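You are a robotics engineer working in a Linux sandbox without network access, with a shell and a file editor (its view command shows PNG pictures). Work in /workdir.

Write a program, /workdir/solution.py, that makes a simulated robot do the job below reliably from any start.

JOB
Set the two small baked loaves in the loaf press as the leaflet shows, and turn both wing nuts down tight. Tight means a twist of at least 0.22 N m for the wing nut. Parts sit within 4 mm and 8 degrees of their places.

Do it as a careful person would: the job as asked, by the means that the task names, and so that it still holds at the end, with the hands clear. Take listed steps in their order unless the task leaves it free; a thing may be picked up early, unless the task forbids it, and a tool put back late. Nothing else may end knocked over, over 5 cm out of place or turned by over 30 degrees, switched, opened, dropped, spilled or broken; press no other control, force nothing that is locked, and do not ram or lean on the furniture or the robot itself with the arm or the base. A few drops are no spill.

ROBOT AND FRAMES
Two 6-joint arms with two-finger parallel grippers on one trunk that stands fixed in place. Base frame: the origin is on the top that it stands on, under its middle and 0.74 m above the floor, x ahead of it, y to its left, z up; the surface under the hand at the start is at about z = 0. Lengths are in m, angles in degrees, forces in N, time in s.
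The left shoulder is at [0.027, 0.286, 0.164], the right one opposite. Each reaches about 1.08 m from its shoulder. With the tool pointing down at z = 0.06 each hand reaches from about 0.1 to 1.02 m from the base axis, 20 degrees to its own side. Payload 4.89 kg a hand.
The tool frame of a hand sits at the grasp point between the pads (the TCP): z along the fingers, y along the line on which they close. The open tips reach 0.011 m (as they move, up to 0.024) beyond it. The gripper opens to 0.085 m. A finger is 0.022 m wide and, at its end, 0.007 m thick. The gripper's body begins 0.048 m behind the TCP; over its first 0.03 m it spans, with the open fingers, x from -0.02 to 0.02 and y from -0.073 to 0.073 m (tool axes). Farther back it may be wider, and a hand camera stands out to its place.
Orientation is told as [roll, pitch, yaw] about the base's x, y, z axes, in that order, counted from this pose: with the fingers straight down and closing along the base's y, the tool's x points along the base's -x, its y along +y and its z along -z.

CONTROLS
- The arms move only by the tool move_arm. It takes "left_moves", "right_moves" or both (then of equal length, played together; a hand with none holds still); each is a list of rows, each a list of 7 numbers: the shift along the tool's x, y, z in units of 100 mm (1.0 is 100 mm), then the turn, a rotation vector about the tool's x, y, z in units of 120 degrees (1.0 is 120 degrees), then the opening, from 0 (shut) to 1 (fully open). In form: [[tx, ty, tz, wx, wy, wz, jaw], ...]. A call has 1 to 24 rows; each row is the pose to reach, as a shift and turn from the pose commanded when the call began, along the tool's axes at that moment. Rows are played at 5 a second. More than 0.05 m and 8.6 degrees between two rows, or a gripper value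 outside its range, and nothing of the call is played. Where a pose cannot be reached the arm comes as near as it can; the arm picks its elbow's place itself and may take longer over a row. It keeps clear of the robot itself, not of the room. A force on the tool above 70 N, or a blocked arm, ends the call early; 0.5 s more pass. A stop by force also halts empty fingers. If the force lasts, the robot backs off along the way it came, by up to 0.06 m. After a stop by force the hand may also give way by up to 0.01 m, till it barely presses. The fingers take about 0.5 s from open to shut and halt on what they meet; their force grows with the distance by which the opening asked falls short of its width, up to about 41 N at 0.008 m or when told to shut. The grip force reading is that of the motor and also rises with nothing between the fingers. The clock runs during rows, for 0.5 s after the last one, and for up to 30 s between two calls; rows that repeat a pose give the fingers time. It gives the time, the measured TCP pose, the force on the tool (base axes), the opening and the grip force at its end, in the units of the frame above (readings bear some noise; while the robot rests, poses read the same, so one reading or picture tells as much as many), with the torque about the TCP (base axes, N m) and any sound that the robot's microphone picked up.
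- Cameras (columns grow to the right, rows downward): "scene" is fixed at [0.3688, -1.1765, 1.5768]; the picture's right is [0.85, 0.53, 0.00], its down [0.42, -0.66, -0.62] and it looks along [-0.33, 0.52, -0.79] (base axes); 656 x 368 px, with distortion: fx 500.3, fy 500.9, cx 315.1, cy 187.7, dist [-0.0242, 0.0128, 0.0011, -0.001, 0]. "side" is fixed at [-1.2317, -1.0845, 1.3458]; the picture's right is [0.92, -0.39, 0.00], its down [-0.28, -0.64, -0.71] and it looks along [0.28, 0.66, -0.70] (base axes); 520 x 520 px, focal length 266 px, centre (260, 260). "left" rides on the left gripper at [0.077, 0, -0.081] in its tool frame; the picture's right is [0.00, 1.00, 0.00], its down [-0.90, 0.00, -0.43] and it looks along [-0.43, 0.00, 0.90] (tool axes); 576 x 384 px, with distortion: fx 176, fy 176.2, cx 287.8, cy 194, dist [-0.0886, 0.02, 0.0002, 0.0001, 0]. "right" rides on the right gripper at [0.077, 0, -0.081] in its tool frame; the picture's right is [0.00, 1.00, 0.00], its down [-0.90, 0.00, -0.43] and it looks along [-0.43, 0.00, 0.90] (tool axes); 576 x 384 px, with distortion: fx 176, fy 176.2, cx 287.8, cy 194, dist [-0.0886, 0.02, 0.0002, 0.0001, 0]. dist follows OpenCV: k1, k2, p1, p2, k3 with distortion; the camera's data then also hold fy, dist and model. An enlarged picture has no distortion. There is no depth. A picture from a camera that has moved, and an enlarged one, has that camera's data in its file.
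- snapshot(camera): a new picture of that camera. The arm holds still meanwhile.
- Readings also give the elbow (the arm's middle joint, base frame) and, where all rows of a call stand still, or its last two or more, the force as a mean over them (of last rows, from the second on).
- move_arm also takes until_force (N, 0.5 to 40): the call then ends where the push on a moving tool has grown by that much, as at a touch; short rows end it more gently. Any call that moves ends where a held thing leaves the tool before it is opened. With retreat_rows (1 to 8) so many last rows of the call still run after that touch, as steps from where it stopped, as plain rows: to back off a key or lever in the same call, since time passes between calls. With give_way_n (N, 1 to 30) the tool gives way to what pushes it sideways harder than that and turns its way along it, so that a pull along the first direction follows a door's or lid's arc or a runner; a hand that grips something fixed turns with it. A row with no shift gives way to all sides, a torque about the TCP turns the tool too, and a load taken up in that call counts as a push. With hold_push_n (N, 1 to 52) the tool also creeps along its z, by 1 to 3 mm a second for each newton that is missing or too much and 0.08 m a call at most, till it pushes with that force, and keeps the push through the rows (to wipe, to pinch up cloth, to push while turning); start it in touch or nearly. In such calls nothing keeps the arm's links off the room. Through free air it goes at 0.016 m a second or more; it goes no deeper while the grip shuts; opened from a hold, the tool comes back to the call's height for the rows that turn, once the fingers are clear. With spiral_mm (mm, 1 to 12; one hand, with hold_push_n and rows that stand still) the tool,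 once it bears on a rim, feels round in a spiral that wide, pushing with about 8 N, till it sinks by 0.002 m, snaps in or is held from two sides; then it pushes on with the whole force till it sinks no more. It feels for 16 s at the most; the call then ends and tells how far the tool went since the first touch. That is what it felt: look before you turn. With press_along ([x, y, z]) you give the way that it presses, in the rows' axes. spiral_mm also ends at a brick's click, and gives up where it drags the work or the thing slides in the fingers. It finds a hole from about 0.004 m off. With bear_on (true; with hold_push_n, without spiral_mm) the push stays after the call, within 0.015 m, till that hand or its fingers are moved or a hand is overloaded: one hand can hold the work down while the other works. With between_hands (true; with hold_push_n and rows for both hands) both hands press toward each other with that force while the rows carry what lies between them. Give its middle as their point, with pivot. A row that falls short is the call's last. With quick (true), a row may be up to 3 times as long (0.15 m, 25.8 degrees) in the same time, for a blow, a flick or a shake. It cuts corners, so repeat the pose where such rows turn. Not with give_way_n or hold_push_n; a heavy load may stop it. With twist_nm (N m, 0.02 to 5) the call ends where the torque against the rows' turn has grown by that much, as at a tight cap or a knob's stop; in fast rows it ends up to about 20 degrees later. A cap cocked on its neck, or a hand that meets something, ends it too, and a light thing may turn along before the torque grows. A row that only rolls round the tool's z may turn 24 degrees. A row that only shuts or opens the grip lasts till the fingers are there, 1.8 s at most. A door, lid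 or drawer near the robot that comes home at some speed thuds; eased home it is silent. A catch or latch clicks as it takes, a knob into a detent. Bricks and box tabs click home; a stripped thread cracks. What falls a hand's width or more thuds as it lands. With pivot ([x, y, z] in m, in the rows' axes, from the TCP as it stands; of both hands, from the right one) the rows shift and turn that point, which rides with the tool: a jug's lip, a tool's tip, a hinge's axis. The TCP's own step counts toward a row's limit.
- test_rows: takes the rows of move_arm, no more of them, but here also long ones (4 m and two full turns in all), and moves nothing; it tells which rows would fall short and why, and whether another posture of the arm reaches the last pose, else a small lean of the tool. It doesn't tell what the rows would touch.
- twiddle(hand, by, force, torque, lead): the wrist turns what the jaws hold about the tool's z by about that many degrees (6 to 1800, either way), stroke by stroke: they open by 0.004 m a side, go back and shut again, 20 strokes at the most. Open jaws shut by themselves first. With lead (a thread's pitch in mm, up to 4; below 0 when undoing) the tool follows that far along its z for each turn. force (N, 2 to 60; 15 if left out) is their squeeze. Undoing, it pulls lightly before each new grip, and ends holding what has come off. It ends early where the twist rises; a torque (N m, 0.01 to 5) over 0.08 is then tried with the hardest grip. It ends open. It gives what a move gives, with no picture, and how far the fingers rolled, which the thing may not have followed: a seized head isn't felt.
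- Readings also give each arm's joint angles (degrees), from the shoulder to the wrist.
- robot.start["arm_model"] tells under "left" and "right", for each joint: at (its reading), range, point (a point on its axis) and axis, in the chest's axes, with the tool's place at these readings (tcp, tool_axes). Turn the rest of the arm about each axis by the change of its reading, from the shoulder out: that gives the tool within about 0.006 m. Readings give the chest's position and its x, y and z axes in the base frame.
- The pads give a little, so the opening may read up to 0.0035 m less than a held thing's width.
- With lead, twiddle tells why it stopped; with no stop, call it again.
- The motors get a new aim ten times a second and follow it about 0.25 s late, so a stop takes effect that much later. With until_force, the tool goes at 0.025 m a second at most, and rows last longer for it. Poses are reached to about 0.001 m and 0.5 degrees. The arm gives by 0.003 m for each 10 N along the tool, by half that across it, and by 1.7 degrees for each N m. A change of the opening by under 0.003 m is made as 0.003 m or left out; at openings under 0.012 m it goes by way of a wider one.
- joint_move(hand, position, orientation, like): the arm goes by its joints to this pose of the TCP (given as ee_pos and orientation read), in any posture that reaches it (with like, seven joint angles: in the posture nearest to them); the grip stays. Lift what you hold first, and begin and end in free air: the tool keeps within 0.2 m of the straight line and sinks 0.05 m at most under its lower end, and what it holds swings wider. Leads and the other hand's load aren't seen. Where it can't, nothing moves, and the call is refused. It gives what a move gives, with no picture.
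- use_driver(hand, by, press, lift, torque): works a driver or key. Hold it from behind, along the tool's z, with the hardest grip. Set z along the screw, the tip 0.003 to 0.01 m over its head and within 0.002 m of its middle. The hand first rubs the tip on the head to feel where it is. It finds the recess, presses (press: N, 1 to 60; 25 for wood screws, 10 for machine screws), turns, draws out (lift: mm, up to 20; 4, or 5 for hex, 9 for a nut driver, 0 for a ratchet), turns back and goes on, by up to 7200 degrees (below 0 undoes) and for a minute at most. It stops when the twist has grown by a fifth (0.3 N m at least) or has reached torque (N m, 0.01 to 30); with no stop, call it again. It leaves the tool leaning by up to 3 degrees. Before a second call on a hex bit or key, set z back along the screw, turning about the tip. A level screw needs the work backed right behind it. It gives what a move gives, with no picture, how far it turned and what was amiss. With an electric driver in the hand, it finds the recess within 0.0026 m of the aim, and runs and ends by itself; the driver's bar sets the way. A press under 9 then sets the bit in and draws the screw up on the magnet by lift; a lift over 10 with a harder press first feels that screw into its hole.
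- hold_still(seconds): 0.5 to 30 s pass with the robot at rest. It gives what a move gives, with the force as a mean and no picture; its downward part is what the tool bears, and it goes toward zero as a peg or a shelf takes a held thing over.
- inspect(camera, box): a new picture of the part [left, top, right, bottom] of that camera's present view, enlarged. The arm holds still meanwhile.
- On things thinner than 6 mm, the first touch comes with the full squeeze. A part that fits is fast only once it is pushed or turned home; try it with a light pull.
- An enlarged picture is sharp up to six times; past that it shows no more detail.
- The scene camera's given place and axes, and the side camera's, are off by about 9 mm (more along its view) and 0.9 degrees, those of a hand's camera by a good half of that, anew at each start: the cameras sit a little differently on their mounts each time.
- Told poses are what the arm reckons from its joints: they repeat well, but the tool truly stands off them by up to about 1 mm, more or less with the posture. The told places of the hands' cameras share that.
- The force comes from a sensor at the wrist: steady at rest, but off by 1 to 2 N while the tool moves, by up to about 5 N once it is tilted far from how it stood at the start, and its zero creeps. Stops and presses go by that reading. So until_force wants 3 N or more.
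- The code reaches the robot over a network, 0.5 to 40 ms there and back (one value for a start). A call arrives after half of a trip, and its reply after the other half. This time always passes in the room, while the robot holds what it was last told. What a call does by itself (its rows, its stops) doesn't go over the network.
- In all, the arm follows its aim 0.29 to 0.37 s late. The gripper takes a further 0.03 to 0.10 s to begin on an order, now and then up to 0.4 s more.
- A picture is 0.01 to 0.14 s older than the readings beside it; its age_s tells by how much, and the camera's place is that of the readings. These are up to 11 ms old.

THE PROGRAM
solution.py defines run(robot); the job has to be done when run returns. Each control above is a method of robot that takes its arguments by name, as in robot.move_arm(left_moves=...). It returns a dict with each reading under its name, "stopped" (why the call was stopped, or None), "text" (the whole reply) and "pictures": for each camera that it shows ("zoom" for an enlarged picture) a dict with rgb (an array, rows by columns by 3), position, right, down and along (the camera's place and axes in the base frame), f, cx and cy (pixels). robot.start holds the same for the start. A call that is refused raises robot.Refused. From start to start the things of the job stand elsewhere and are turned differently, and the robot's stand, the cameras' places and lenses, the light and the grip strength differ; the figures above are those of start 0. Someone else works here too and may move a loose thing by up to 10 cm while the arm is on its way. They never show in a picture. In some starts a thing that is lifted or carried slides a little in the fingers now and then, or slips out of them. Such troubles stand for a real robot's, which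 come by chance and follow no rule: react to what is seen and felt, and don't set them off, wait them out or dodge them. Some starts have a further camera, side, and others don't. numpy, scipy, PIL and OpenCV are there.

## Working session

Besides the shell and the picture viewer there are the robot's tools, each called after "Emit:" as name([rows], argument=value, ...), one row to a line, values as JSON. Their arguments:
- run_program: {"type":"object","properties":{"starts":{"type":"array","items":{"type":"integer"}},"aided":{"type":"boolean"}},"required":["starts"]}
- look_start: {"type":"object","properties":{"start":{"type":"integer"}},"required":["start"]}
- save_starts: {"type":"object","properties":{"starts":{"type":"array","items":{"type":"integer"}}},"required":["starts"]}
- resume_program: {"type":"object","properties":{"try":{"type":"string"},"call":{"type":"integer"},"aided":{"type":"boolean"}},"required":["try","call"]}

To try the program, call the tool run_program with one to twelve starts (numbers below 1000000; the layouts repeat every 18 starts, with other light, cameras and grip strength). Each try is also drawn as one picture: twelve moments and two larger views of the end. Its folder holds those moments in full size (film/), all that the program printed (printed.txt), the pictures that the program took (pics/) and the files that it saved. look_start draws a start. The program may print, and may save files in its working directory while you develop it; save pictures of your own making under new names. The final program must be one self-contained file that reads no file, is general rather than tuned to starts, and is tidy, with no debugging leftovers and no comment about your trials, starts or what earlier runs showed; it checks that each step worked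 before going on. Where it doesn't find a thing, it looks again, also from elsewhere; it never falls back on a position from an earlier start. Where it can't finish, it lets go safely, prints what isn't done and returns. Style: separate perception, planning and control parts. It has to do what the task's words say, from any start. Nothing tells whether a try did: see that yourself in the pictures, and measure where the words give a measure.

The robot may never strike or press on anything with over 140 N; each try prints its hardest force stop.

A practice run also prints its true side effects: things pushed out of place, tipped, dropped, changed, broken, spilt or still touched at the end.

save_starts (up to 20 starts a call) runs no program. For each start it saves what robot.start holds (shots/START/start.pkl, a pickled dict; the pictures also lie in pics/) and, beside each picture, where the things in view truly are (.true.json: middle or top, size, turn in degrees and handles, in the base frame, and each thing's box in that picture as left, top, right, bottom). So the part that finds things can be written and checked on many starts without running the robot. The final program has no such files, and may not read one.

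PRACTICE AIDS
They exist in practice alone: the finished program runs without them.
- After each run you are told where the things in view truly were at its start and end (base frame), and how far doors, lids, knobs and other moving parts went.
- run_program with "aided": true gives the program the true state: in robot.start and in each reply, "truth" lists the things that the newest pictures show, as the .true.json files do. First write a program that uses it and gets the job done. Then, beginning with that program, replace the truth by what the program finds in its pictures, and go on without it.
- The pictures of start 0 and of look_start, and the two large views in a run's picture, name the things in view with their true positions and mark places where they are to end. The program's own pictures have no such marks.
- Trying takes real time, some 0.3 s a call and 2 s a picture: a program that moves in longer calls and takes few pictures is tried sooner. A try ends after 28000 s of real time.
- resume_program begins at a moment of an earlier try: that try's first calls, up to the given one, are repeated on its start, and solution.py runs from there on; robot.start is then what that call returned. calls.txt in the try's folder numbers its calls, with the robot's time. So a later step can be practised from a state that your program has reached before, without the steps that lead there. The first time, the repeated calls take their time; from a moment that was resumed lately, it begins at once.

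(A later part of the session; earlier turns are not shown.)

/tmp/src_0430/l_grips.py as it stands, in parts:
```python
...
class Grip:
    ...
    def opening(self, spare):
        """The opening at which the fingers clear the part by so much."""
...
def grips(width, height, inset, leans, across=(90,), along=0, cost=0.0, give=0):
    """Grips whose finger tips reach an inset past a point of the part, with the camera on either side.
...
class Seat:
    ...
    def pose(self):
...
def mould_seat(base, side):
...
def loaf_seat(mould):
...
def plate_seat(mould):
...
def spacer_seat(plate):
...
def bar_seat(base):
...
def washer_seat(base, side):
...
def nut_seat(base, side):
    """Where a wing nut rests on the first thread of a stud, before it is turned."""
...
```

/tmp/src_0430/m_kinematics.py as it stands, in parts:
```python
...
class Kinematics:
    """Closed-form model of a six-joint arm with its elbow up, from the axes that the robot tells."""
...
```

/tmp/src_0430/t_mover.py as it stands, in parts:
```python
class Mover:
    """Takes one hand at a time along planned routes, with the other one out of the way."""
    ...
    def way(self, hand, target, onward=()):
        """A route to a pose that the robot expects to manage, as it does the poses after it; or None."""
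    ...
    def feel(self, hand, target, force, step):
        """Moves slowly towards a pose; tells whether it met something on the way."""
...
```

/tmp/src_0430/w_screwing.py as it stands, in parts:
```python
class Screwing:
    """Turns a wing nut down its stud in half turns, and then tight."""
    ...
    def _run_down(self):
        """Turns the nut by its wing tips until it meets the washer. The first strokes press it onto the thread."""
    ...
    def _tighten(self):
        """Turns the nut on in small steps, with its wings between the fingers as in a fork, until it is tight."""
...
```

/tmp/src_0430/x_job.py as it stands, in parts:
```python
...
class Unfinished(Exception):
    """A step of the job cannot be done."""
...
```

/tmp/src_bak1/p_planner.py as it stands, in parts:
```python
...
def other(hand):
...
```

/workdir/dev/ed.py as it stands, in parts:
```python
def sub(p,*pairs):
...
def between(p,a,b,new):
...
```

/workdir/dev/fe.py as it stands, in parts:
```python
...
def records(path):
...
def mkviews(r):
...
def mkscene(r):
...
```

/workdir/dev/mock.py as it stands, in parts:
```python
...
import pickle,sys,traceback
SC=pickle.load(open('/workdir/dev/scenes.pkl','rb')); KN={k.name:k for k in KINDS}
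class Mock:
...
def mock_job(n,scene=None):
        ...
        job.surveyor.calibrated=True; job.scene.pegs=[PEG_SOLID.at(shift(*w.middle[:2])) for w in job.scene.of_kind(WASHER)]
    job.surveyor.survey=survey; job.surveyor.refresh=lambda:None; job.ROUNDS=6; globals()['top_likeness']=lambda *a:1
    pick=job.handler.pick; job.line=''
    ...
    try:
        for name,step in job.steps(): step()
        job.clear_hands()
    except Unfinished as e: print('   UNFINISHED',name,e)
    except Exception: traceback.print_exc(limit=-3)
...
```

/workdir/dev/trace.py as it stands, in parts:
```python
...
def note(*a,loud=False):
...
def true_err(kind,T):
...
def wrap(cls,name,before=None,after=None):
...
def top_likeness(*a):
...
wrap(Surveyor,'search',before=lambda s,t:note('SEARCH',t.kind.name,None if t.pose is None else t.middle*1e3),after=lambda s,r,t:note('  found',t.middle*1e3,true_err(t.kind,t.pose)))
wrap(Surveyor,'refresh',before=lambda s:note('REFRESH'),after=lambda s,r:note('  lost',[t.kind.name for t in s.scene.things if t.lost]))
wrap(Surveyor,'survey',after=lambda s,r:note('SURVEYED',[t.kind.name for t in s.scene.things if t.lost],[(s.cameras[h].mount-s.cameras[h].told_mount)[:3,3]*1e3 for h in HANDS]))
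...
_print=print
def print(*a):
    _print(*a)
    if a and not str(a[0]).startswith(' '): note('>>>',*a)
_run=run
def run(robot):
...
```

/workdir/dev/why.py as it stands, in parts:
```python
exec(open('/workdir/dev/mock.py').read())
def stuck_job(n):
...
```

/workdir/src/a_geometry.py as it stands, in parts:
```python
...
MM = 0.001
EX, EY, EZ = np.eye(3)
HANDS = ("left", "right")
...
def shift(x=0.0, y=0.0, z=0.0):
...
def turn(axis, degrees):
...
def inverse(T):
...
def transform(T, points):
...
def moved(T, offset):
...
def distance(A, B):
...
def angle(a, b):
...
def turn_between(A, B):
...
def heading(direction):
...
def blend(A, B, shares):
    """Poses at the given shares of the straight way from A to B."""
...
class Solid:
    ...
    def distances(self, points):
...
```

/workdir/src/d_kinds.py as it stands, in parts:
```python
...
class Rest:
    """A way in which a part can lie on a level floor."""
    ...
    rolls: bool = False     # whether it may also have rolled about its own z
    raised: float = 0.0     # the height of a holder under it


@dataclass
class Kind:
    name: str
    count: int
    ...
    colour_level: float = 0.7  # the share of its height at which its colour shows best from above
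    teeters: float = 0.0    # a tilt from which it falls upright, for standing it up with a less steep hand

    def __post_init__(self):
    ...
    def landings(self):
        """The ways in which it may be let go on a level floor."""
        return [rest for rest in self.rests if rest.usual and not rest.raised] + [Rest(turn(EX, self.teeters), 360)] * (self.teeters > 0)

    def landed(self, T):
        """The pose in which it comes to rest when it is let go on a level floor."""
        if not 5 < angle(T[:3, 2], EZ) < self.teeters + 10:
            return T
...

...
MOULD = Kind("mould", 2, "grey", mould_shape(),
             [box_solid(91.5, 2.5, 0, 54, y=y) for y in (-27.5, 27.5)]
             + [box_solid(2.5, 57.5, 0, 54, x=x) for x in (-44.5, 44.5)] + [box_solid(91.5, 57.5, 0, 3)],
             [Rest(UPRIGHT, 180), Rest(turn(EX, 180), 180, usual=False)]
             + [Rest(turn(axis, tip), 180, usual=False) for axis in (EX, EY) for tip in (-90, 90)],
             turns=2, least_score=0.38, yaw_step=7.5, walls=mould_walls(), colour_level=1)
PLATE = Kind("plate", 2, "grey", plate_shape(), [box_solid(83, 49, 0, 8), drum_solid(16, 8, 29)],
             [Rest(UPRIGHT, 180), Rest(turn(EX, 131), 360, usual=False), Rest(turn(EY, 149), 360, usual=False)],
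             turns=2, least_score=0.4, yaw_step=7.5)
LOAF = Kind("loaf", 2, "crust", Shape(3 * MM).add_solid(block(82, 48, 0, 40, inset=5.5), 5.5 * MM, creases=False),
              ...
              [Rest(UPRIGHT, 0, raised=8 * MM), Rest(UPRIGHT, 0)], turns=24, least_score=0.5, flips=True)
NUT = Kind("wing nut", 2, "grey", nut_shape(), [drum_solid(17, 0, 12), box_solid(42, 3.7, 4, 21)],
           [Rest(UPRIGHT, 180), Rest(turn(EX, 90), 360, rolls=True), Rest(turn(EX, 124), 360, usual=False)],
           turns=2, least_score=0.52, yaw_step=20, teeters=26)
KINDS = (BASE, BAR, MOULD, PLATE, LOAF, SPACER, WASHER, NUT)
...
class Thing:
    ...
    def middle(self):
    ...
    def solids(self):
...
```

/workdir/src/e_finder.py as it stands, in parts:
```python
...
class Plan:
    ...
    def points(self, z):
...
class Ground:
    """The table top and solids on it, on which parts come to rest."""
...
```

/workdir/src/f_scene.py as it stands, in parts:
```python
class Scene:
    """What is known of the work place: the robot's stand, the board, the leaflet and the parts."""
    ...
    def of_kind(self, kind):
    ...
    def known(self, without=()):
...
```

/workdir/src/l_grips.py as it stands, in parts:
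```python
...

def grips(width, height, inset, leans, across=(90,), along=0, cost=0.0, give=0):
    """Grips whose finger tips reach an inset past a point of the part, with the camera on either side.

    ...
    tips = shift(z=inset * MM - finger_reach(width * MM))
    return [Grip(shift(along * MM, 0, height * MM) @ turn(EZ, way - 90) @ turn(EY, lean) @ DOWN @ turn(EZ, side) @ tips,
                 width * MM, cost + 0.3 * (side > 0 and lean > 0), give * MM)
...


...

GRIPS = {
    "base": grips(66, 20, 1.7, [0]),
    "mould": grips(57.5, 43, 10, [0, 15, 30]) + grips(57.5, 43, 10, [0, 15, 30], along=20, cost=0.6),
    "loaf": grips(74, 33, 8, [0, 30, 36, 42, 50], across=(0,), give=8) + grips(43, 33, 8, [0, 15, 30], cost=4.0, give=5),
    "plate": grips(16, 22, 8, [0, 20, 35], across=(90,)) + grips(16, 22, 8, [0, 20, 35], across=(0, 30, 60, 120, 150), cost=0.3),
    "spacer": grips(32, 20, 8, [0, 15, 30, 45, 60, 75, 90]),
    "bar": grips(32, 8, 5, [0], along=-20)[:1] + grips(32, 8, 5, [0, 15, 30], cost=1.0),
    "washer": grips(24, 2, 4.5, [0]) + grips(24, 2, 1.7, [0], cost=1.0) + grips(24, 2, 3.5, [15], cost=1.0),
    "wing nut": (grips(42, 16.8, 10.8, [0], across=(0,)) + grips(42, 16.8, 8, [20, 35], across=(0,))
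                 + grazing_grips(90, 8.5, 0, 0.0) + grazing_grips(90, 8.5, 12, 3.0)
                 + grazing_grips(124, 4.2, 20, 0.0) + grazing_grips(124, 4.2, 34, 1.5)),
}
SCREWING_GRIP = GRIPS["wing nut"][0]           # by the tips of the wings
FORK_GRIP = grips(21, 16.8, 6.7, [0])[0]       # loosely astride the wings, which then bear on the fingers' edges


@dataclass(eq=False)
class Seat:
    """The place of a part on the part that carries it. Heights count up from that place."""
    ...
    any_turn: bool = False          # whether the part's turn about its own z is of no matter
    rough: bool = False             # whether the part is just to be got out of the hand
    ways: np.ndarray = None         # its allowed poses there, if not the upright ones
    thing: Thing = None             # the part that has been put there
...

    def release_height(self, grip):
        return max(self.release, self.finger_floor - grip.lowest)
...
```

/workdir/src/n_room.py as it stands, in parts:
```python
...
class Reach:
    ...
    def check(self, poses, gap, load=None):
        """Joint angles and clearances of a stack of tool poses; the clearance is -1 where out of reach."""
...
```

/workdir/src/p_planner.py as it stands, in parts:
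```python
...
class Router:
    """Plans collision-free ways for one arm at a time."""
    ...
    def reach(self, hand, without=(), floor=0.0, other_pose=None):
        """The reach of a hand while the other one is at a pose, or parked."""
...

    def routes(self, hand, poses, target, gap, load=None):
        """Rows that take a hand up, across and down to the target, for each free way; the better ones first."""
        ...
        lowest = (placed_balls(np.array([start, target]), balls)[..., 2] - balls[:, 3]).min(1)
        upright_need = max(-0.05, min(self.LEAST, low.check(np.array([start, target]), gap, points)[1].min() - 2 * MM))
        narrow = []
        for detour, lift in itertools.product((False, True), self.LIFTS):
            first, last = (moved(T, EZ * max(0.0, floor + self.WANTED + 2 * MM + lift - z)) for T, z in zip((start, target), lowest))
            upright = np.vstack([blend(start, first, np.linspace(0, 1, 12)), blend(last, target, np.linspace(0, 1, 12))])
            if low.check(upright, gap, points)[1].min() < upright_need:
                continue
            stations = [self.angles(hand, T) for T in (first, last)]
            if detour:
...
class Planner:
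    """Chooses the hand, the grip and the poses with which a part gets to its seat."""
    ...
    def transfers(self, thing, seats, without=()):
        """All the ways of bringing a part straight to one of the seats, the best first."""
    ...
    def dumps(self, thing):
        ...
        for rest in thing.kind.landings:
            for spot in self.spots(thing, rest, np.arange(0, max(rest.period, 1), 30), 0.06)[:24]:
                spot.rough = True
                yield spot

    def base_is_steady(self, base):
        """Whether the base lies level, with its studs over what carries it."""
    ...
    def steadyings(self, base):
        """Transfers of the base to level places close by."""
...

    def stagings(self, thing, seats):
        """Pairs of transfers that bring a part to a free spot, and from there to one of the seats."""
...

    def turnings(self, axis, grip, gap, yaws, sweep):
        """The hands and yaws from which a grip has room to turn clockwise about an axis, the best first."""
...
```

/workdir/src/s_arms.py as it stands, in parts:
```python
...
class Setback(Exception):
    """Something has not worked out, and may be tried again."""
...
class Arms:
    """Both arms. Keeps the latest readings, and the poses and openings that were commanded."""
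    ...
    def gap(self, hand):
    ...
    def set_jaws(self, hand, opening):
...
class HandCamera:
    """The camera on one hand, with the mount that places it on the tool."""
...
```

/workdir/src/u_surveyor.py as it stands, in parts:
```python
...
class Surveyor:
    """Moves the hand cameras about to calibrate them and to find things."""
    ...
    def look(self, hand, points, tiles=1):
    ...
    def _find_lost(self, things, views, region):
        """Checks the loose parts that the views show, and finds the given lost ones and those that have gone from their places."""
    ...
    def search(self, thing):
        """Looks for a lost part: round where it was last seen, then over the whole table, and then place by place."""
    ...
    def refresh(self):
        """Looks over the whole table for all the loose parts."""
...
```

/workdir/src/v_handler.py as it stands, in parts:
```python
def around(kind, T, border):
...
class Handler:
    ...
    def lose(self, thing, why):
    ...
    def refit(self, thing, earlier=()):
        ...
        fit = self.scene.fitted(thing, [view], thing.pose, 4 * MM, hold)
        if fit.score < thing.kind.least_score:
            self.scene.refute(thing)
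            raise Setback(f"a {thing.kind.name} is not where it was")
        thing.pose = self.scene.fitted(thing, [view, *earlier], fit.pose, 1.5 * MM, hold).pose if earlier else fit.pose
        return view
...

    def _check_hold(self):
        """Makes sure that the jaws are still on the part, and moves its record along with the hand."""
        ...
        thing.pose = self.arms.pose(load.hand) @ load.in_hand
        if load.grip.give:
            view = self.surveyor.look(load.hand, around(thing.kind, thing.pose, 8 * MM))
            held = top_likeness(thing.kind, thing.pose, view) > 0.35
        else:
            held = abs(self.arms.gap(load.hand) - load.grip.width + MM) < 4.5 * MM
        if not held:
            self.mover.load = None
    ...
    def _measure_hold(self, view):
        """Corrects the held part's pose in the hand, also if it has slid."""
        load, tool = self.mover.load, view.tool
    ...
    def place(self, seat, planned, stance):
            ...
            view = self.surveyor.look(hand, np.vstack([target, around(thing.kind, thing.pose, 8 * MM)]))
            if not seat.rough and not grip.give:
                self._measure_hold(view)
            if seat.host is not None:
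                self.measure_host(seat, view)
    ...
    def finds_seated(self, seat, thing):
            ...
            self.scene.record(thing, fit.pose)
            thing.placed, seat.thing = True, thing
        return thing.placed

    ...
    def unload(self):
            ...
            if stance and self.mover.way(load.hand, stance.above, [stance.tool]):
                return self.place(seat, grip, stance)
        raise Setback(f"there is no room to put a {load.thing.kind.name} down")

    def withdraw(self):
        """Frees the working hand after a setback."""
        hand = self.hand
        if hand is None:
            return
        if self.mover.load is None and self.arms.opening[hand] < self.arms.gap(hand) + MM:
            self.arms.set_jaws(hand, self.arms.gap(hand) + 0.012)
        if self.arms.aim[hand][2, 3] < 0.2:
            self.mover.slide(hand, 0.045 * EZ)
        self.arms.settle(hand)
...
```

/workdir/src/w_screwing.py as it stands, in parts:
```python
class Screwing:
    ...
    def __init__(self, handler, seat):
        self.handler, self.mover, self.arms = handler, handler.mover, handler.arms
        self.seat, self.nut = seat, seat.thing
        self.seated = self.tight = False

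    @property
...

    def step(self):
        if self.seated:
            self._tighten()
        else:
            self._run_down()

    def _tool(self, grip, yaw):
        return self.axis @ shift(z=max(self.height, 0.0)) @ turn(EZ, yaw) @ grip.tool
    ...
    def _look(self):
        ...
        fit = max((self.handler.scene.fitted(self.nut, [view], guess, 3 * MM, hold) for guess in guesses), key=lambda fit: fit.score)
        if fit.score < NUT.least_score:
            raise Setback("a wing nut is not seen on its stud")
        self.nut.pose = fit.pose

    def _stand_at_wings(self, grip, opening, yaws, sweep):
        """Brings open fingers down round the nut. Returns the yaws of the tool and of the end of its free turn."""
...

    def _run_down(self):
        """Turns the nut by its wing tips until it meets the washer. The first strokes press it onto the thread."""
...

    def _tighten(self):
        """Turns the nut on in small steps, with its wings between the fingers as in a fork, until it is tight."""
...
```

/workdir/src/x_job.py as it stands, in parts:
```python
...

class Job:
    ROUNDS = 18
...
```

```bash
cd /workdir && python3 - <<'EOF'
exec(open('dev/ed.py').read())
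# kinds
p='src/d_kinds.py'
sub(p,("    teeters: float = 0.0    # a tilt from which it falls upright, for standing it up with a less steep hand\n",
       "    teeters: tuple = ()     # tilts from which it falls upright, for standing it up with a less steep hand\n"),
("+ [Rest(turn(EX, self.teeters), 360)] * (self.teeters > 0)","+ [Rest(tip, 360) for tip in self.teeters]"),
("        if not 5 < angle(T[:3, 2], EZ) < self.teeters + 10:","        if not any(5 < angle(T[:3, 2], EZ) < angle(tip[:3, 2], EZ) + 10 for tip in self.teeters):"),
("yaw_step=20, teeters=26)","yaw_step=20, teeters=(turn(EX, 26),))"),
("""Rest(turn(EY, 149), 360, usual=False)],
             turns=2, least_score=0.4, yaw_step=7.5)""","""Rest(turn(EY, 149), 360, usual=False),
              Rest(turn(EX, 180), 180, usual=False)], turns=2, least_score=0.4, yaw_step=7.5, teeters=(turn(EX, 50), turn(EY, 60)))"""),
("""    raised: float = 0.0     # the height of a holder under it
""","""    raised: float = 0.0     # the height of a holder under it

    @property
    def tilt(self):
        return angle(self.tip[:3, 2], EZ)
"""))
# grips
p='src/l_grips.py'
sub(p,("def grips(width, height, inset, leans, across=(90,), along=0, cost=0.0, give=0):","def grips(width, height, inset, leans, across=(90,), along=0, aside=0, cost=0.0, give=0):"),
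("shift(along * MM, 0, height * MM) @ turn(EZ, way - 90)","shift(along * MM, aside * MM, height * MM) @ turn(EZ, way - 90)"))
between(p,"GRIPS = {","    \"wing nut\"",'''GRIPS = {
    "base": grips(66, 20, 1.7, [0]),
    "mould": (grips(57.5, 43, 10, [0, 15, 30]) + grips(57.5, 43, 10, [0, 15, 30], along=20, cost=0.6)
              + grips(57.5, 36, 8, [45, 55], along=27, cost=3.0)                      # standing on its end
              + grips(57.5, 18, 8, [125, 135], along=27, cost=3.0)                    # upside down
              + grips(2.5, 38, 0, [45], across=(0,), along=44.5, aside=10, cost=3.0)  # on its side: by an end wall
              + grips(2.5, 38, 0, [45], across=(0,), along=-44.5, aside=10, cost=3.0)),
    "loaf": (grips(74, 33, 8, [0, 30, 36, 42, 50], across=(0,), give=8) + grips(43, 33, 8, [0, 15, 30], cost=4.0, give=5)
             + grips(43, 30, 8, [45], along=25, cost=4.0, give=5)),                   # standing on its end
    "plate": (grips(16, 22, 8, [0, 20, 35]) + grips(16, 22, 8, [0, 20, 35], across=(0, 30, 60, 120, 150), cost=0.3)
              + grips(83, 4, 0, [80, 90, 100], across=(0,), cost=4.0)                 # on its knob: by its edges
              + grips(49, 4, 5, [95, 105, 115, 165], along=18, cost=3.0)),
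    "spacer": (grips(32, 20, 8, [0, 15, 30, 45, 60, 75, 90])
               + [replace(grip, tool=shift(z=15 * MM) @ turn(EX, 90) @ grip.tool) for grip in grips(30, 0, 6, [0], cost=3.0)]),
    "bar": (grips(32, 8, 5, [0], along=-20)[:1] + grips(32, 8, 5, [0, 15, 30], cost=1.0)
            + grips(32, 8, 5, [0], along=45, cost=2.0) + grips(32, 8, 5, [0], along=-45, cost=2.0)),
    "washer": grips(24, 2, 4.5, [0]) + grips(24, 2, 1.7, [0], cost=1.0) + grips(24, 2, 3.5, [15], cost=1.0),
''')
sub(p,("    rough: bool = False             # whether the part is just to be got out of the hand\n",""),
('''    def release_height(self, grip):''','''    def holds(self, T):
        """Whether a part with this pose sits in the seat."""
        return any(distance(T, right) < 3 * MM and turn_between(T, right) < 10 for right in self.pose @ self.variants)

    def book(self, thing):
        self.thing, thing.placed = thing, True

    def release_height(self, grip):'''))
# router
p='src/p_planner.py'
sub(p,('''        upright_need = max(-0.05, min(self.LEAST, low.check(np.array([start, target]), gap, points)[1].min() - 2 * MM))
        narrow = []
        for detour, lift in itertools.product((False, True), self.LIFTS):
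            first, last = (moved(T, EZ * max(0.0, floor + self.WANTED + 2 * MM + lift - z)) for T, z in zip((start, target), lowest))
            upright = np.vstack([blend(start, first, np.linspace(0, 1, 12)), blend(last, target, np.linspace(0, 1, 12))])
            if low.check(upright, gap, points)[1].min() < upright_need:
                continue
''','''        narrow, ends = [], {}
        for detour, lift in itertools.product((False, True), self.LIFTS):
            if lift not in ends:
                ends[lift] = [self._ascent(low, T, floor + self.WANTED + 2 * MM + lift - z, gap, points) for T, z in zip((start, target), lowest)]
            first, last = ends[lift]
            if first is None or last is None:
                continue
'''),
('''    def routes(self, hand, poses, target, gap, load=None):''','''    def _ascent(self, reach, T, height, gap, load):
        """A pose so much higher to which the straight way is free: right above if that can be, or else aslant. Or None."""
        if height <= 0:
            return T
        need = max(-0.05, min(self.LEAST, reach.check(T[None], gap, load)[1][0] - 2 * MM))
        outward = turn(EZ, heading(T[:3, 3] - reach.kinematics.points[0]))
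        for slant, yaw in [(0, 0), *itertools.product((0.5, 1.2), (0, 60, -60, 120, -120, 180))]:
            top = moved(T, height * EZ + min(height, 0.1) * slant * (outward @ turn(EZ, yaw))[:3, 0])
            if reach.check(blend(T, top, np.linspace(0, 1, 12)), gap, load)[1].min() >= need:
                return top
        return None

    def routes(self, hand, poses, target, gap, load=None):'''),
('''            for spot in self.spots(thing, rest, np.arange(0, max(rest.period, 1), 30), 0.06)[:24]:
                spot.rough = True
                yield spot
''','''            yield from self.spots(thing, rest, np.arange(0, max(rest.period, 1), 30), 0.06)[:24]
'''))
between(p,"    def stagings(","    def turnings(",'''    def removals(self, thing, rests):
        """Transfers that bring a part to a free spot, for one rest after the other."""
        for rest in rests:
            spots = self.spots(thing, rest, np.arange(0, max(rest.period, 1), 45), 0.09)[:32]
            yield from sorted(self.transfers(thing, spots), key=lambda first: first.cost + 0.03 * spots.index(first.seat))[:8]

    def stagings(self, thing, seats):
        """Pairs of transfers that bring a part to a free spot, and from there to one of the seats."""
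        kind, found = thing.kind, []
        for first in self.removals(thing, kind.landings):
            staged = Thing(kind, kind.landed(first.seat.pose @ first.place.variant))
            found += [(first, second) for second in self.transfers(staged, seats, [thing])[:1]]
        return found

    def is_clear(self, seat, thing):
        """Whether no other loose part lies in the way into a seat."""
        others = Ground([solid for near in self.scene.known([thing]) if not near.placed for solid in near.solids()])
        return all(others.gap(seat.kind, seat.pose @ shift(z=height)) > 2 * MM for height in (0, seat.entry))

    def shifts(self, thing, seats):
        """Transfers for a part that is stuck: its own to the most upright rest that it can get to, and then its neighbours'."""
        rests = thing.kind.landings + [rest for rest in thing.kind.rests if not rest.usual]
        yield from self.removals(thing, sorted(rests, key=lambda rest: rest.tilt))
        for near in sorted(self.scene.known([thing]), key=lambda near: distance(near.pose, thing.pose)):
            if not near.placed and distance(near.pose, thing.pose) < near.kind.radius + thing.kind.radius + 0.05:
                yield from self.removals(near, near.kind.landings)

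    def choices(self, things, seats, cost):
        """Transfers that get one of the parts on towards one of the seats. Those that end handily there come first."""
        tasks = [(thing, [seat for seat in seats if self.is_clear(seat, thing)]) for thing in things]
        straight_ones = sorted((transfer for task in tasks for transfer in self.transfers(*task)), key=cost)
        yield from [transfer for transfer in straight_ones if transfer.handy][:self.CHOICES]
        staged = sorted((pair for task in tasks for pair in self.stagings(*task)), key=lambda pair: cost(pair[0]) + 2 * pair[1].cost)
        yield from [first for first, second in staged if second.handy][:self.CHOICES]
        yield from [transfer for transfer in straight_ones if not transfer.handy][:self.CHOICES]
        yield from [first for first, second in staged if not second.handy][:self.CHOICES]
        for thing in things:
            yield from itertools.islice(self.shifts(thing), 2 * self.CHOICES)

''')
sub(p,("def shifts(self, thing, seats):","def shifts(self, thing):"))
# handler
p='src/v_handler.py'
sub(p,('''        if load.grip.give:
            view = self.surveyor.look(load.hand, around(thing.kind, thing.pose, 8 * MM))
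            held = top_likeness(thing.kind, thing.pose, view) > 0.35
        else:
''','''        if load.grip.give:
            held = top_likeness(thing.kind, thing.pose, self._look_at_load()) > 0.35
        elif load.grip.width < 6 * MM:
            held = self._measure_hold(self._look_at_load())
        else:
'''),
('''    def _check_hold(self):''','''    def _look_at_load(self):
        load = self.mover.load
        return self.surveyor.look(load.hand, around(load.thing.kind, load.thing.pose, 8 * MM))

    def _check_hold(self):'''),
('''        """Corrects the held part's pose in the hand, also if it has slid."""''','''        """Corrects the held part's pose in the hand, also if it has slid. Tells whether it is seen there."""'''),
('''        if fit.score < thing.kind.least_score:
            raise Setback(f"a {thing.kind.name} is not seen to be held rightly")
        thing.pose, load.in_hand = fit.pose, inverse(tool) @ fit.pose
''','''        if fit.score > thing.kind.least_score:
            thing.pose, load.in_hand = fit.pose, inverse(tool) @ fit.pose
        return fit.score > thing.kind.least_score
'''),
('''            if not seat.rough and not grip.give:
                self._measure_hold(view)
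''','''            if not (grip.give or self._measure_hold(view) or seat.host is None):
                raise Setback(f"a {thing.kind.name} is not seen to be held rightly")
'''),
('''            thing.placed, seat.thing = True, thing
''','''            seat.book(thing)
'''),
('''                return self.place(seat, grip, stance)
        raise Setback(f"there is no room to put a {load.thing.kind.name} down")
''','''                return self.place(seat, grip, stance)
        self._let_down()

    def _let_down(self):
        """Lowers the held part straight down until it meets something, and leaves it there."""
        load = self.mover.load
        self.mover.feel(load.hand, moved(self.arms.aim[load.hand], -EZ * transform(load.thing.pose, load.thing.kind.skin)[:, 2].min()), 4, 5 * MM)
        self._check_hold()
        self.arms.set_jaws(load.hand, load.grip.opening(Planner.RELEASE_SPARE))
        self.mover.load = None
        self.lose(load.thing, "had to be put down where it was")
'''))
# screwing
p='src/w_screwing.py'
sub(p,('''        self.seat, self.nut = seat, seat.thing
        self.seated = self.tight = False
''','''        self.seat = seat
        self.seated = self.tight = False

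    @property
    def nut(self):
        return self.seat.thing
'''),
('''    def step(self):
        if self.seated:
            self._tighten()
        else:
            self._run_down()

''',''),("def _run_down(","def run_down("),("def _tighten(","def tighten("),
('''        if fit.score < NUT.least_score:
            raise Setback("a wing nut is not seen on its stud")
''','''        if fit.score < NUT.least_score:
            if self.height > self.DROP - 2 * MM:  # not yet on the thread, it may have come off
                self.nut.lost, self.nut.placed, self.seat.thing = True, False, None
            raise Setback("a wing nut is not seen on its stud")
'''))
p='src/x_job.py'
between(p,"class Job:",None,'''Step = collections.namedtuple("Step", "name is_done work")


class Job:
    """Always works on the first of the leaflet's steps that is not done, and sets things in order after each setback."""
    ROUNDS = 24

    def __init__(self, robot):
        start = robot.start
        chest = pose(np.array(start["chest axes"]).T, start["chest position"])
        kinematics = {hand: Kinematics(start["arm_model"][hand], chest) for hand in HANDS}
        self.arms = Arms(robot)
        self.scene = Scene([arm.points[0] for arm in kinematics.values()])
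        self.planner = Planner(Router(kinematics, self.scene))
        self.mover = Mover(self.arms, self.planner.router)
        self.surveyor = Surveyor(self.mover, {hand: HandCamera(self.arms, hand) for hand in HANDS}, self.scene)
        self.handler = Handler(self.mover, self.surveyor, self.planner)
        self.doubts = collections.Counter()  # how often each part has been gone for with each hand and grip
        self.unchecked_nuts = self.scene.of_kind(NUT)
        self.steps = self._steps()

    def _steps(self):
        base, moulds, plates, sides = self.scene.base, self.scene.of_kind(MOULD), self.scene.of_kind(PLATE), (-1, 1)
        nuts = [Screwing(self.handler, nut_seat(base, side)) for side in sides]
        return [
            Step("finding the parts", lambda: self.surveyor.calibrated, self.surveyor.survey),
            Step("setting the base level", lambda: base.placed, self._steady_base),
            Step("making room round the base", lambda: not self.unchecked_nuts, self._stand_nut_aside),
            self._filling("the moulds", [mould_seat(base, side) for side in sides]),
            self._filling("the loaves", [loaf_seat(mould) for mould in moulds]),
            self._filling("the pressing plates", [plate_seat(mould) for mould in moulds]),
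            self._filling("the spacers", [spacer_seat(plate) for plate in plates]),
            self._filling("the bar", [bar_seat(base)]),
            self._filling("the washers", [washer_seat(base, side) for side in sides]),
            self._filling("the wing nuts", [nut.seat for nut in nuts]),
            Step("running the wing nuts down", lambda: all(nut.seated for nut in nuts), lambda: min(nuts, key=lambda nut: nut.seated).run_down()),
            Step("tightening the wing nuts", lambda: all(nut.tight for nut in nuts), lambda: min(nuts, key=lambda nut: nut.tight).tighten()),
        ]

    def _filling(self, name, seats):
        return Step(name, lambda: all(seat.thing for seat in seats), lambda: self._fill_one([seat for seat in seats if not seat.thing]))

    def undone(self):
        return [step for step in self.steps if not step.is_done()]

    def work(self):
        rounds, setbacks, shaken = collections.Counter(), collections.Counter(), False
        while self.undone():
            step = self.undone()[0]
            rounds[step.name] += 1
            if rounds[step.name] > self.ROUNDS:
                raise Unfinished("it has been tried too often")
            try:
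                if shaken:
                    self._recover(look_round=setbacks[step.name] % 3 == 0)
                    shaken = False
                if not step.is_done():
                    step.work()
            except (Setback, ArithmeticError, LookupError, ValueError) as setback:
                setbacks[step.name], shaken = setbacks[step.name] + 1, True
                print(f"Setback: {setback}.")

    def _recover(self, look_round):
        self.handler.withdraw()
        if self.surveyor.calibrated:
            if self.scene.base.lost:
                self.surveyor.search(self.scene.base)
            if self.mover.load:
                self.handler.unload()
            if look_round:
                self.surveyor.refresh()

    def _carry_out(self, transfers):
        """Carries out the first of the transfers for which there are ways. Tells whether there was one."""
        transfer = next(filter(self.mover.rehearses, transfers), None)
        if transfer:
            self.doubts[transfer.thing, transfer.hand, id(transfer.grip)] += 1
            self.handler.pick(transfer)
            self.handler.place(transfer.seat, transfer.grip, transfer.place)
        return transfer is not None

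    def _steady_base(self):
        base = self.scene.base
        if base.lost:
            self.surveyor.search(base)
        if not self.planner.base_is_steady(base) and self._carry_out(itertools.islice(self.planner.steadyings(base), Planner.CHOICES)):
            self.handler.refit(base)
        base.placed = True

    def _stand_nut_aside(self):
        """Stands up a wing nut that lies close to the base, where the filled press would leave no room to take it."""
        nut = self.unchecked_nuts.pop()
        if not nut.lost and nut.pose[2, 2] < 0.7 and self.scene.base.solids()[0].distances(nut.middle[None])[0] < 0.07:
            self._carry_out(self.planner.removals(nut, [rest for rest in NUT.landings if rest.tilt < 45]))

    def _fill_one(self, seats):
        """Brings a part on towards one of the empty seats."""
        loose = [thing for thing in self.scene.of_kind(seats[0].kind) if not thing.placed]
        for thing in loose:
            if thing.lost and self._turns_up_seated(thing, seats):
                return

        def cost(transfer):
            doubts = self.doubts[transfer.thing, transfer.hand, id(transfer.grip)]
            return transfer.cost + 0.5 * doubts + 0.2 * (transfer.hand != self.handler.hand)

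        if not self._carry_out(self.planner.choices([thing for thing in loose if not thing.lost], seats, cost)):
            for thing in loose:
                self.scene.lose(thing)
            raise Setback(f"no hand can take a {loose[0].kind.name} where it lies")

    def _turns_up_seated(self, thing, seats):
        """Looks for a lost part, and tells whether it has ended in one of the seats."""
        near = [seat for seat in seats if thing.pose is not None and np.hypot(*(seat.pose[:3, 3] - thing.middle)[:2]) < 0.04]
        if not any(self.handler.look_into(seat, thing) for seat in near):
            self.surveyor.search(thing)
            for seat in seats:
                if seat.holds(thing.pose):
                    seat.book(thing)
        return thing.placed

    def _empty_hand(self):
        if self.mover.load:
            self.mover.load.transfer = None
            self.handler.unload()

    def clear_hands(self):
        """Puts down whatever is held, and takes both hands up out of the way."""
        withdraw = self.handler.withdraw
        for action in (withdraw, self._empty_hand, withdraw, *(functools.partial(self.mover.park, hand) for hand in HANDS)):
            try:
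                action()
            except Setback as setback:
                print(f"While clearing the hands: {setback}.")


def run(robot):
    job = Job(robot)
    try:
        job.work()
        print("The loaves are in the press, and both wing nuts are tight.")
    except Unfinished as reason:
        print(f"Not done, because {reason}: {', '.join(step.name for step in job.undone())}.")
    finally:
        job.clear_hands()
''')
sub('dev/mock.py',("""        for name,step in job.steps(): step()
""","""        job.work()
"""),("print('   UNFINISHED',name,e)","print('   UNFINISHED',job.undone()[0].name,e)"),("job.surveyor.refresh=lambda:None;","job.surveyor.refresh=lambda:None; job.surveyor.search=lambda t:setattr(t,'lost',False);"))
sub('dev/trace.py',("""    if a and not str(a[0]).startswith(' '): note('>>>',*a)""","""    if a and not str(a[0]).startswith(' '): note('>>>',*a)
    if sys.exc_info()[0] and sys.exc_info()[0] not in (Setback,Unfinished): traceback.print_exc(file=_LOG); _print(traceback.format_exc(limit=-1,chain=False)[-300:])"""),
("wrap(Surveyor,'refresh',","wrap(Surveyor,'_examine',before=lambda s,t:note('  EXAMINE',t.middle*1e3,true_err(t.kind,t.pose)))\nwrap(Scene,'lose',before=lambda s,t:sys._getframe(2).f_code.co_name=='_find_lost' and note('  GONE',t.kind.name,t.middle*1e3))\nwrap(Surveyor,'refresh',"))
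open('dev/upto4.py','w').write('''_steps=Job._steps
Job._steps=lambda s:_steps(s)[:5]
''')
import pickle
SC=pickle.load(open('dev/scenes.pkl','rb')); print(sorted(SC))
EOF
python3 - <<'EOF'
import sys; sys.argv=['x']
exec(open('/workdir/dev/fe.py').read())
SC=pickle.load(open('/workdir/dev/scenes.pkl','rb'))
for f,n in (('027_start70',70),('027_start71',71),('027_start59',59)):
    r=next(records(f'/workdir/data/{f}.pkl')); views=mkviews(r); sc,want=mkscene(r)
    Surveyor(type('M',(),dict(load=None)),None,sc)._find_lost(want,views,r['region'])
    SC[n]=dict(board=sc.board,leaf=sc.leaflet,things=[(t.kind.name,t.pose) for t in sc.known()]); print(n,len(SC[n]['things']))
pickle.dump(SC,open('/workdir/dev/scenes.pkl','wb'))
EOF
```

```text
[18, 19, 20, 21, 22, 23, 24, 25, 26, 30, 31, 33, 63, 64, 65, 68]
70 14
71 14
59 14
```

```bash
cd /workdir && ls && wc -l src/*.py && cat dev/mock.py && cat dev/build.py
```

```text
data
dev
lst.py
pics
runs
shots
solution.py
src
start0
   148 src/a_geometry.py
   313 src/b_edges.py
   103 src/c_shapes.py
   134 src/d_kinds.py
   289 src/e_finder.py
    74 src/f_scene.py
   142 src/l_grips.py
    93 src/m_kinematics.py
   108 src/n_room.py
    33 src/o_paths.py
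   278 src/p_planner.py
   153 src/s_arms.py
    50 src/t_mover.py
   165 src/u_surveyor.py
   231 src/v_handler.py
   122 src/w_screwing.py
   151 src/x_job.py
  2587 total
"""mock.py STARTS: runs the job's logic and planning on a kinematic stand-in (no pictures)"""
exec(open('/workdir/dev/sv.py').read())
import pickle,sys,traceback
SC=pickle.load(open('/workdir/dev/scenes.pkl','rb')); KN={k.name:k for k in KINDS}
class Mock:
    Refused=KeyboardInterrupt
    def __init__(s,n):
        s.start=pickle.load(open(f'/workdir/shots/{n%18}/start.pkl','rb')); s.r={k:v for k,v in s.start.items() if k!='pictures'}; s.r['stopped']=None; s.r['text']=''; s.rows=0; s.calls=0
        s.T={h:pose(rpy2R(s.r[h+'_orientation']),s.r[h+'_ee_pos']) for h in HANDS}; s.width=0; s.tw=0
    def test_rows(s,**k):
        assert all(len(v)<=24 for v in k.values()); return {'text':'every row is in reach'}
    def move_arm(s,**k):
        s.calls+=1; s.r['stopped']=None
        for h in HANDS:
            R=k.get(h+'_moves')
            if R:
                assert 1<=len(R)<=24; R=np.array(R); s.rows+=len(R); prev=np.eye(4)
                for r in R:
                    T=pose(spin(np.radians(r[3:6]*120)),r[:3]*.1); d=(inverse(prev)@T); roll=angle(d[:3,2],EZ)<.3 and distance(T,prev)<.003
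                    assert distance(T,prev)<=0.05 and turn_between(T,prev)<=(24 if roll else 8.6),(distance(T,prev),turn_between(T,prev)); prev=T
                s.T[h]=s.T[h]@T; s.r[h+'_ee_pos']=s.T[h][:3,3].tolist(); s.r[h+'_orientation']=Rotation.from_matrix(s.T[h][:3,:3]@R0).as_euler('xyz',degrees=True).tolist()
                s.r[h+'_finger_gap']=max(R[-1,6]*.085,s.width if R[-1,6]==0 else 0); s.r[h+'_grip_force']=3
                if 'twist_nm' in k:
                    s.tw+=1
                    if s.tw%12==0: s.r['stopped']='the torque grew'
                s.r[h+'_ft_torque']=[0,0,s.r[h+'_ft_torque'][2]+.05]
        return dict(s.r)
    def hold_still(s,seconds): s.calls+=1; return dict(s.r)
def mock_job(n,scene=None):
    m=Mock(n); job=Job(m); S=scene or SC[n]
    class V:
        def __init__(s,h): s.tool=job.arms.pose(h)
        def add_screen(s,*a): pass
    job.surveyor.look=lambda h,*a,**k:V(h)
    job.scene.fitted=lambda thing,views,guess,reach,hold:Fit(guess,0.7,1)
    def survey():
        job.surveyor.overlook(); job.scene.board,job.scene.leaflet=S['board'],S['leaf']
        bar=[T for k,T in S['things'] if k=='bar'][0]
        for h in HANDS:
            job.mover.park(other(h))
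            for yaw,lean in job.surveyor.CALIBRATION_SIGHTS: job.surveyor.stand_over(h,bar[:3,3],job.surveyor.SIDES[h]*yaw,lean,.26)
        for k,T in S['things']: job.scene.record([t for t in job.scene.of_kind(KN[k]) if t.lost][0],T)
        job.surveyor.calibrated=True; job.scene.pegs=[PEG_SOLID.at(shift(*w.middle[:2])) for w in job.scene.of_kind(WASHER)]
    job.surveyor.survey=survey; job.surveyor.refresh=lambda:None; job.surveyor.search=lambda t:setattr(t,'lost',False); job.ROUNDS=6; globals()['top_likeness']=lambda *a:1
    pick=job.handler.pick; job.line=''
    def p(t):
        m.width=t.grip.width; job.line+=f' {t.thing.kind.name[:3]}:{t.hand[0]}'+(f'({t.cost:.1f},{angle(t.pick.tool[:3,2],-EZ):.0f}/{angle(t.place.tool[:3,2],-EZ):.0f})' if t.cost>1.2 else '')+('*' if t.seat.host is None else '')
        if t.thing.kind is BASE: job.line+=f'[{difference(t.seat.pose@t.place.variant,t.thing.pose)[:2].round(3)} {min(turn_between(t.seat.pose@v,t.thing.pose) for v in t.seat.variants):.0f}]'
        pick(t)
    job.handler.pick=p
    return m,job
if 'mock' in sys.argv[0]:
  for n in map(int,sys.argv[1:]):
    m,job=mock_job(n); t0=time.time()
    try:
        job.work()
        job.clear_hands()
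    except Unfinished as e: print('   UNFINISHED',job.undone()[0].name,e)
    except Exception: traceback.print_exc(limit=-3)
    print(n,job.line,'| rows',m.rows,'calls',m.calls,'cpu',round(time.time()-t0),flush=True)
"""build.py [extra.py ...]: solution.py = src/* (+ recorder and extras for dev)"""
import glob,sys,re
s=''.join(open(f).read() for f in sorted(glob.glob('/workdir/src/[a-z]_*.py')))
s=re.sub(r'\n{4,}','\n\n\n',s)
if len(sys.argv)>1:
    s+='\n\n'+open('/workdir/dev/rec.py').read()
    for f in sys.argv[1:]: s+='\n\n'+open(f).read()
open('/workdir/solution.py','w').write(s); compile(s,'solution.py','exec'); print(s.count('\n'),'lines')
```

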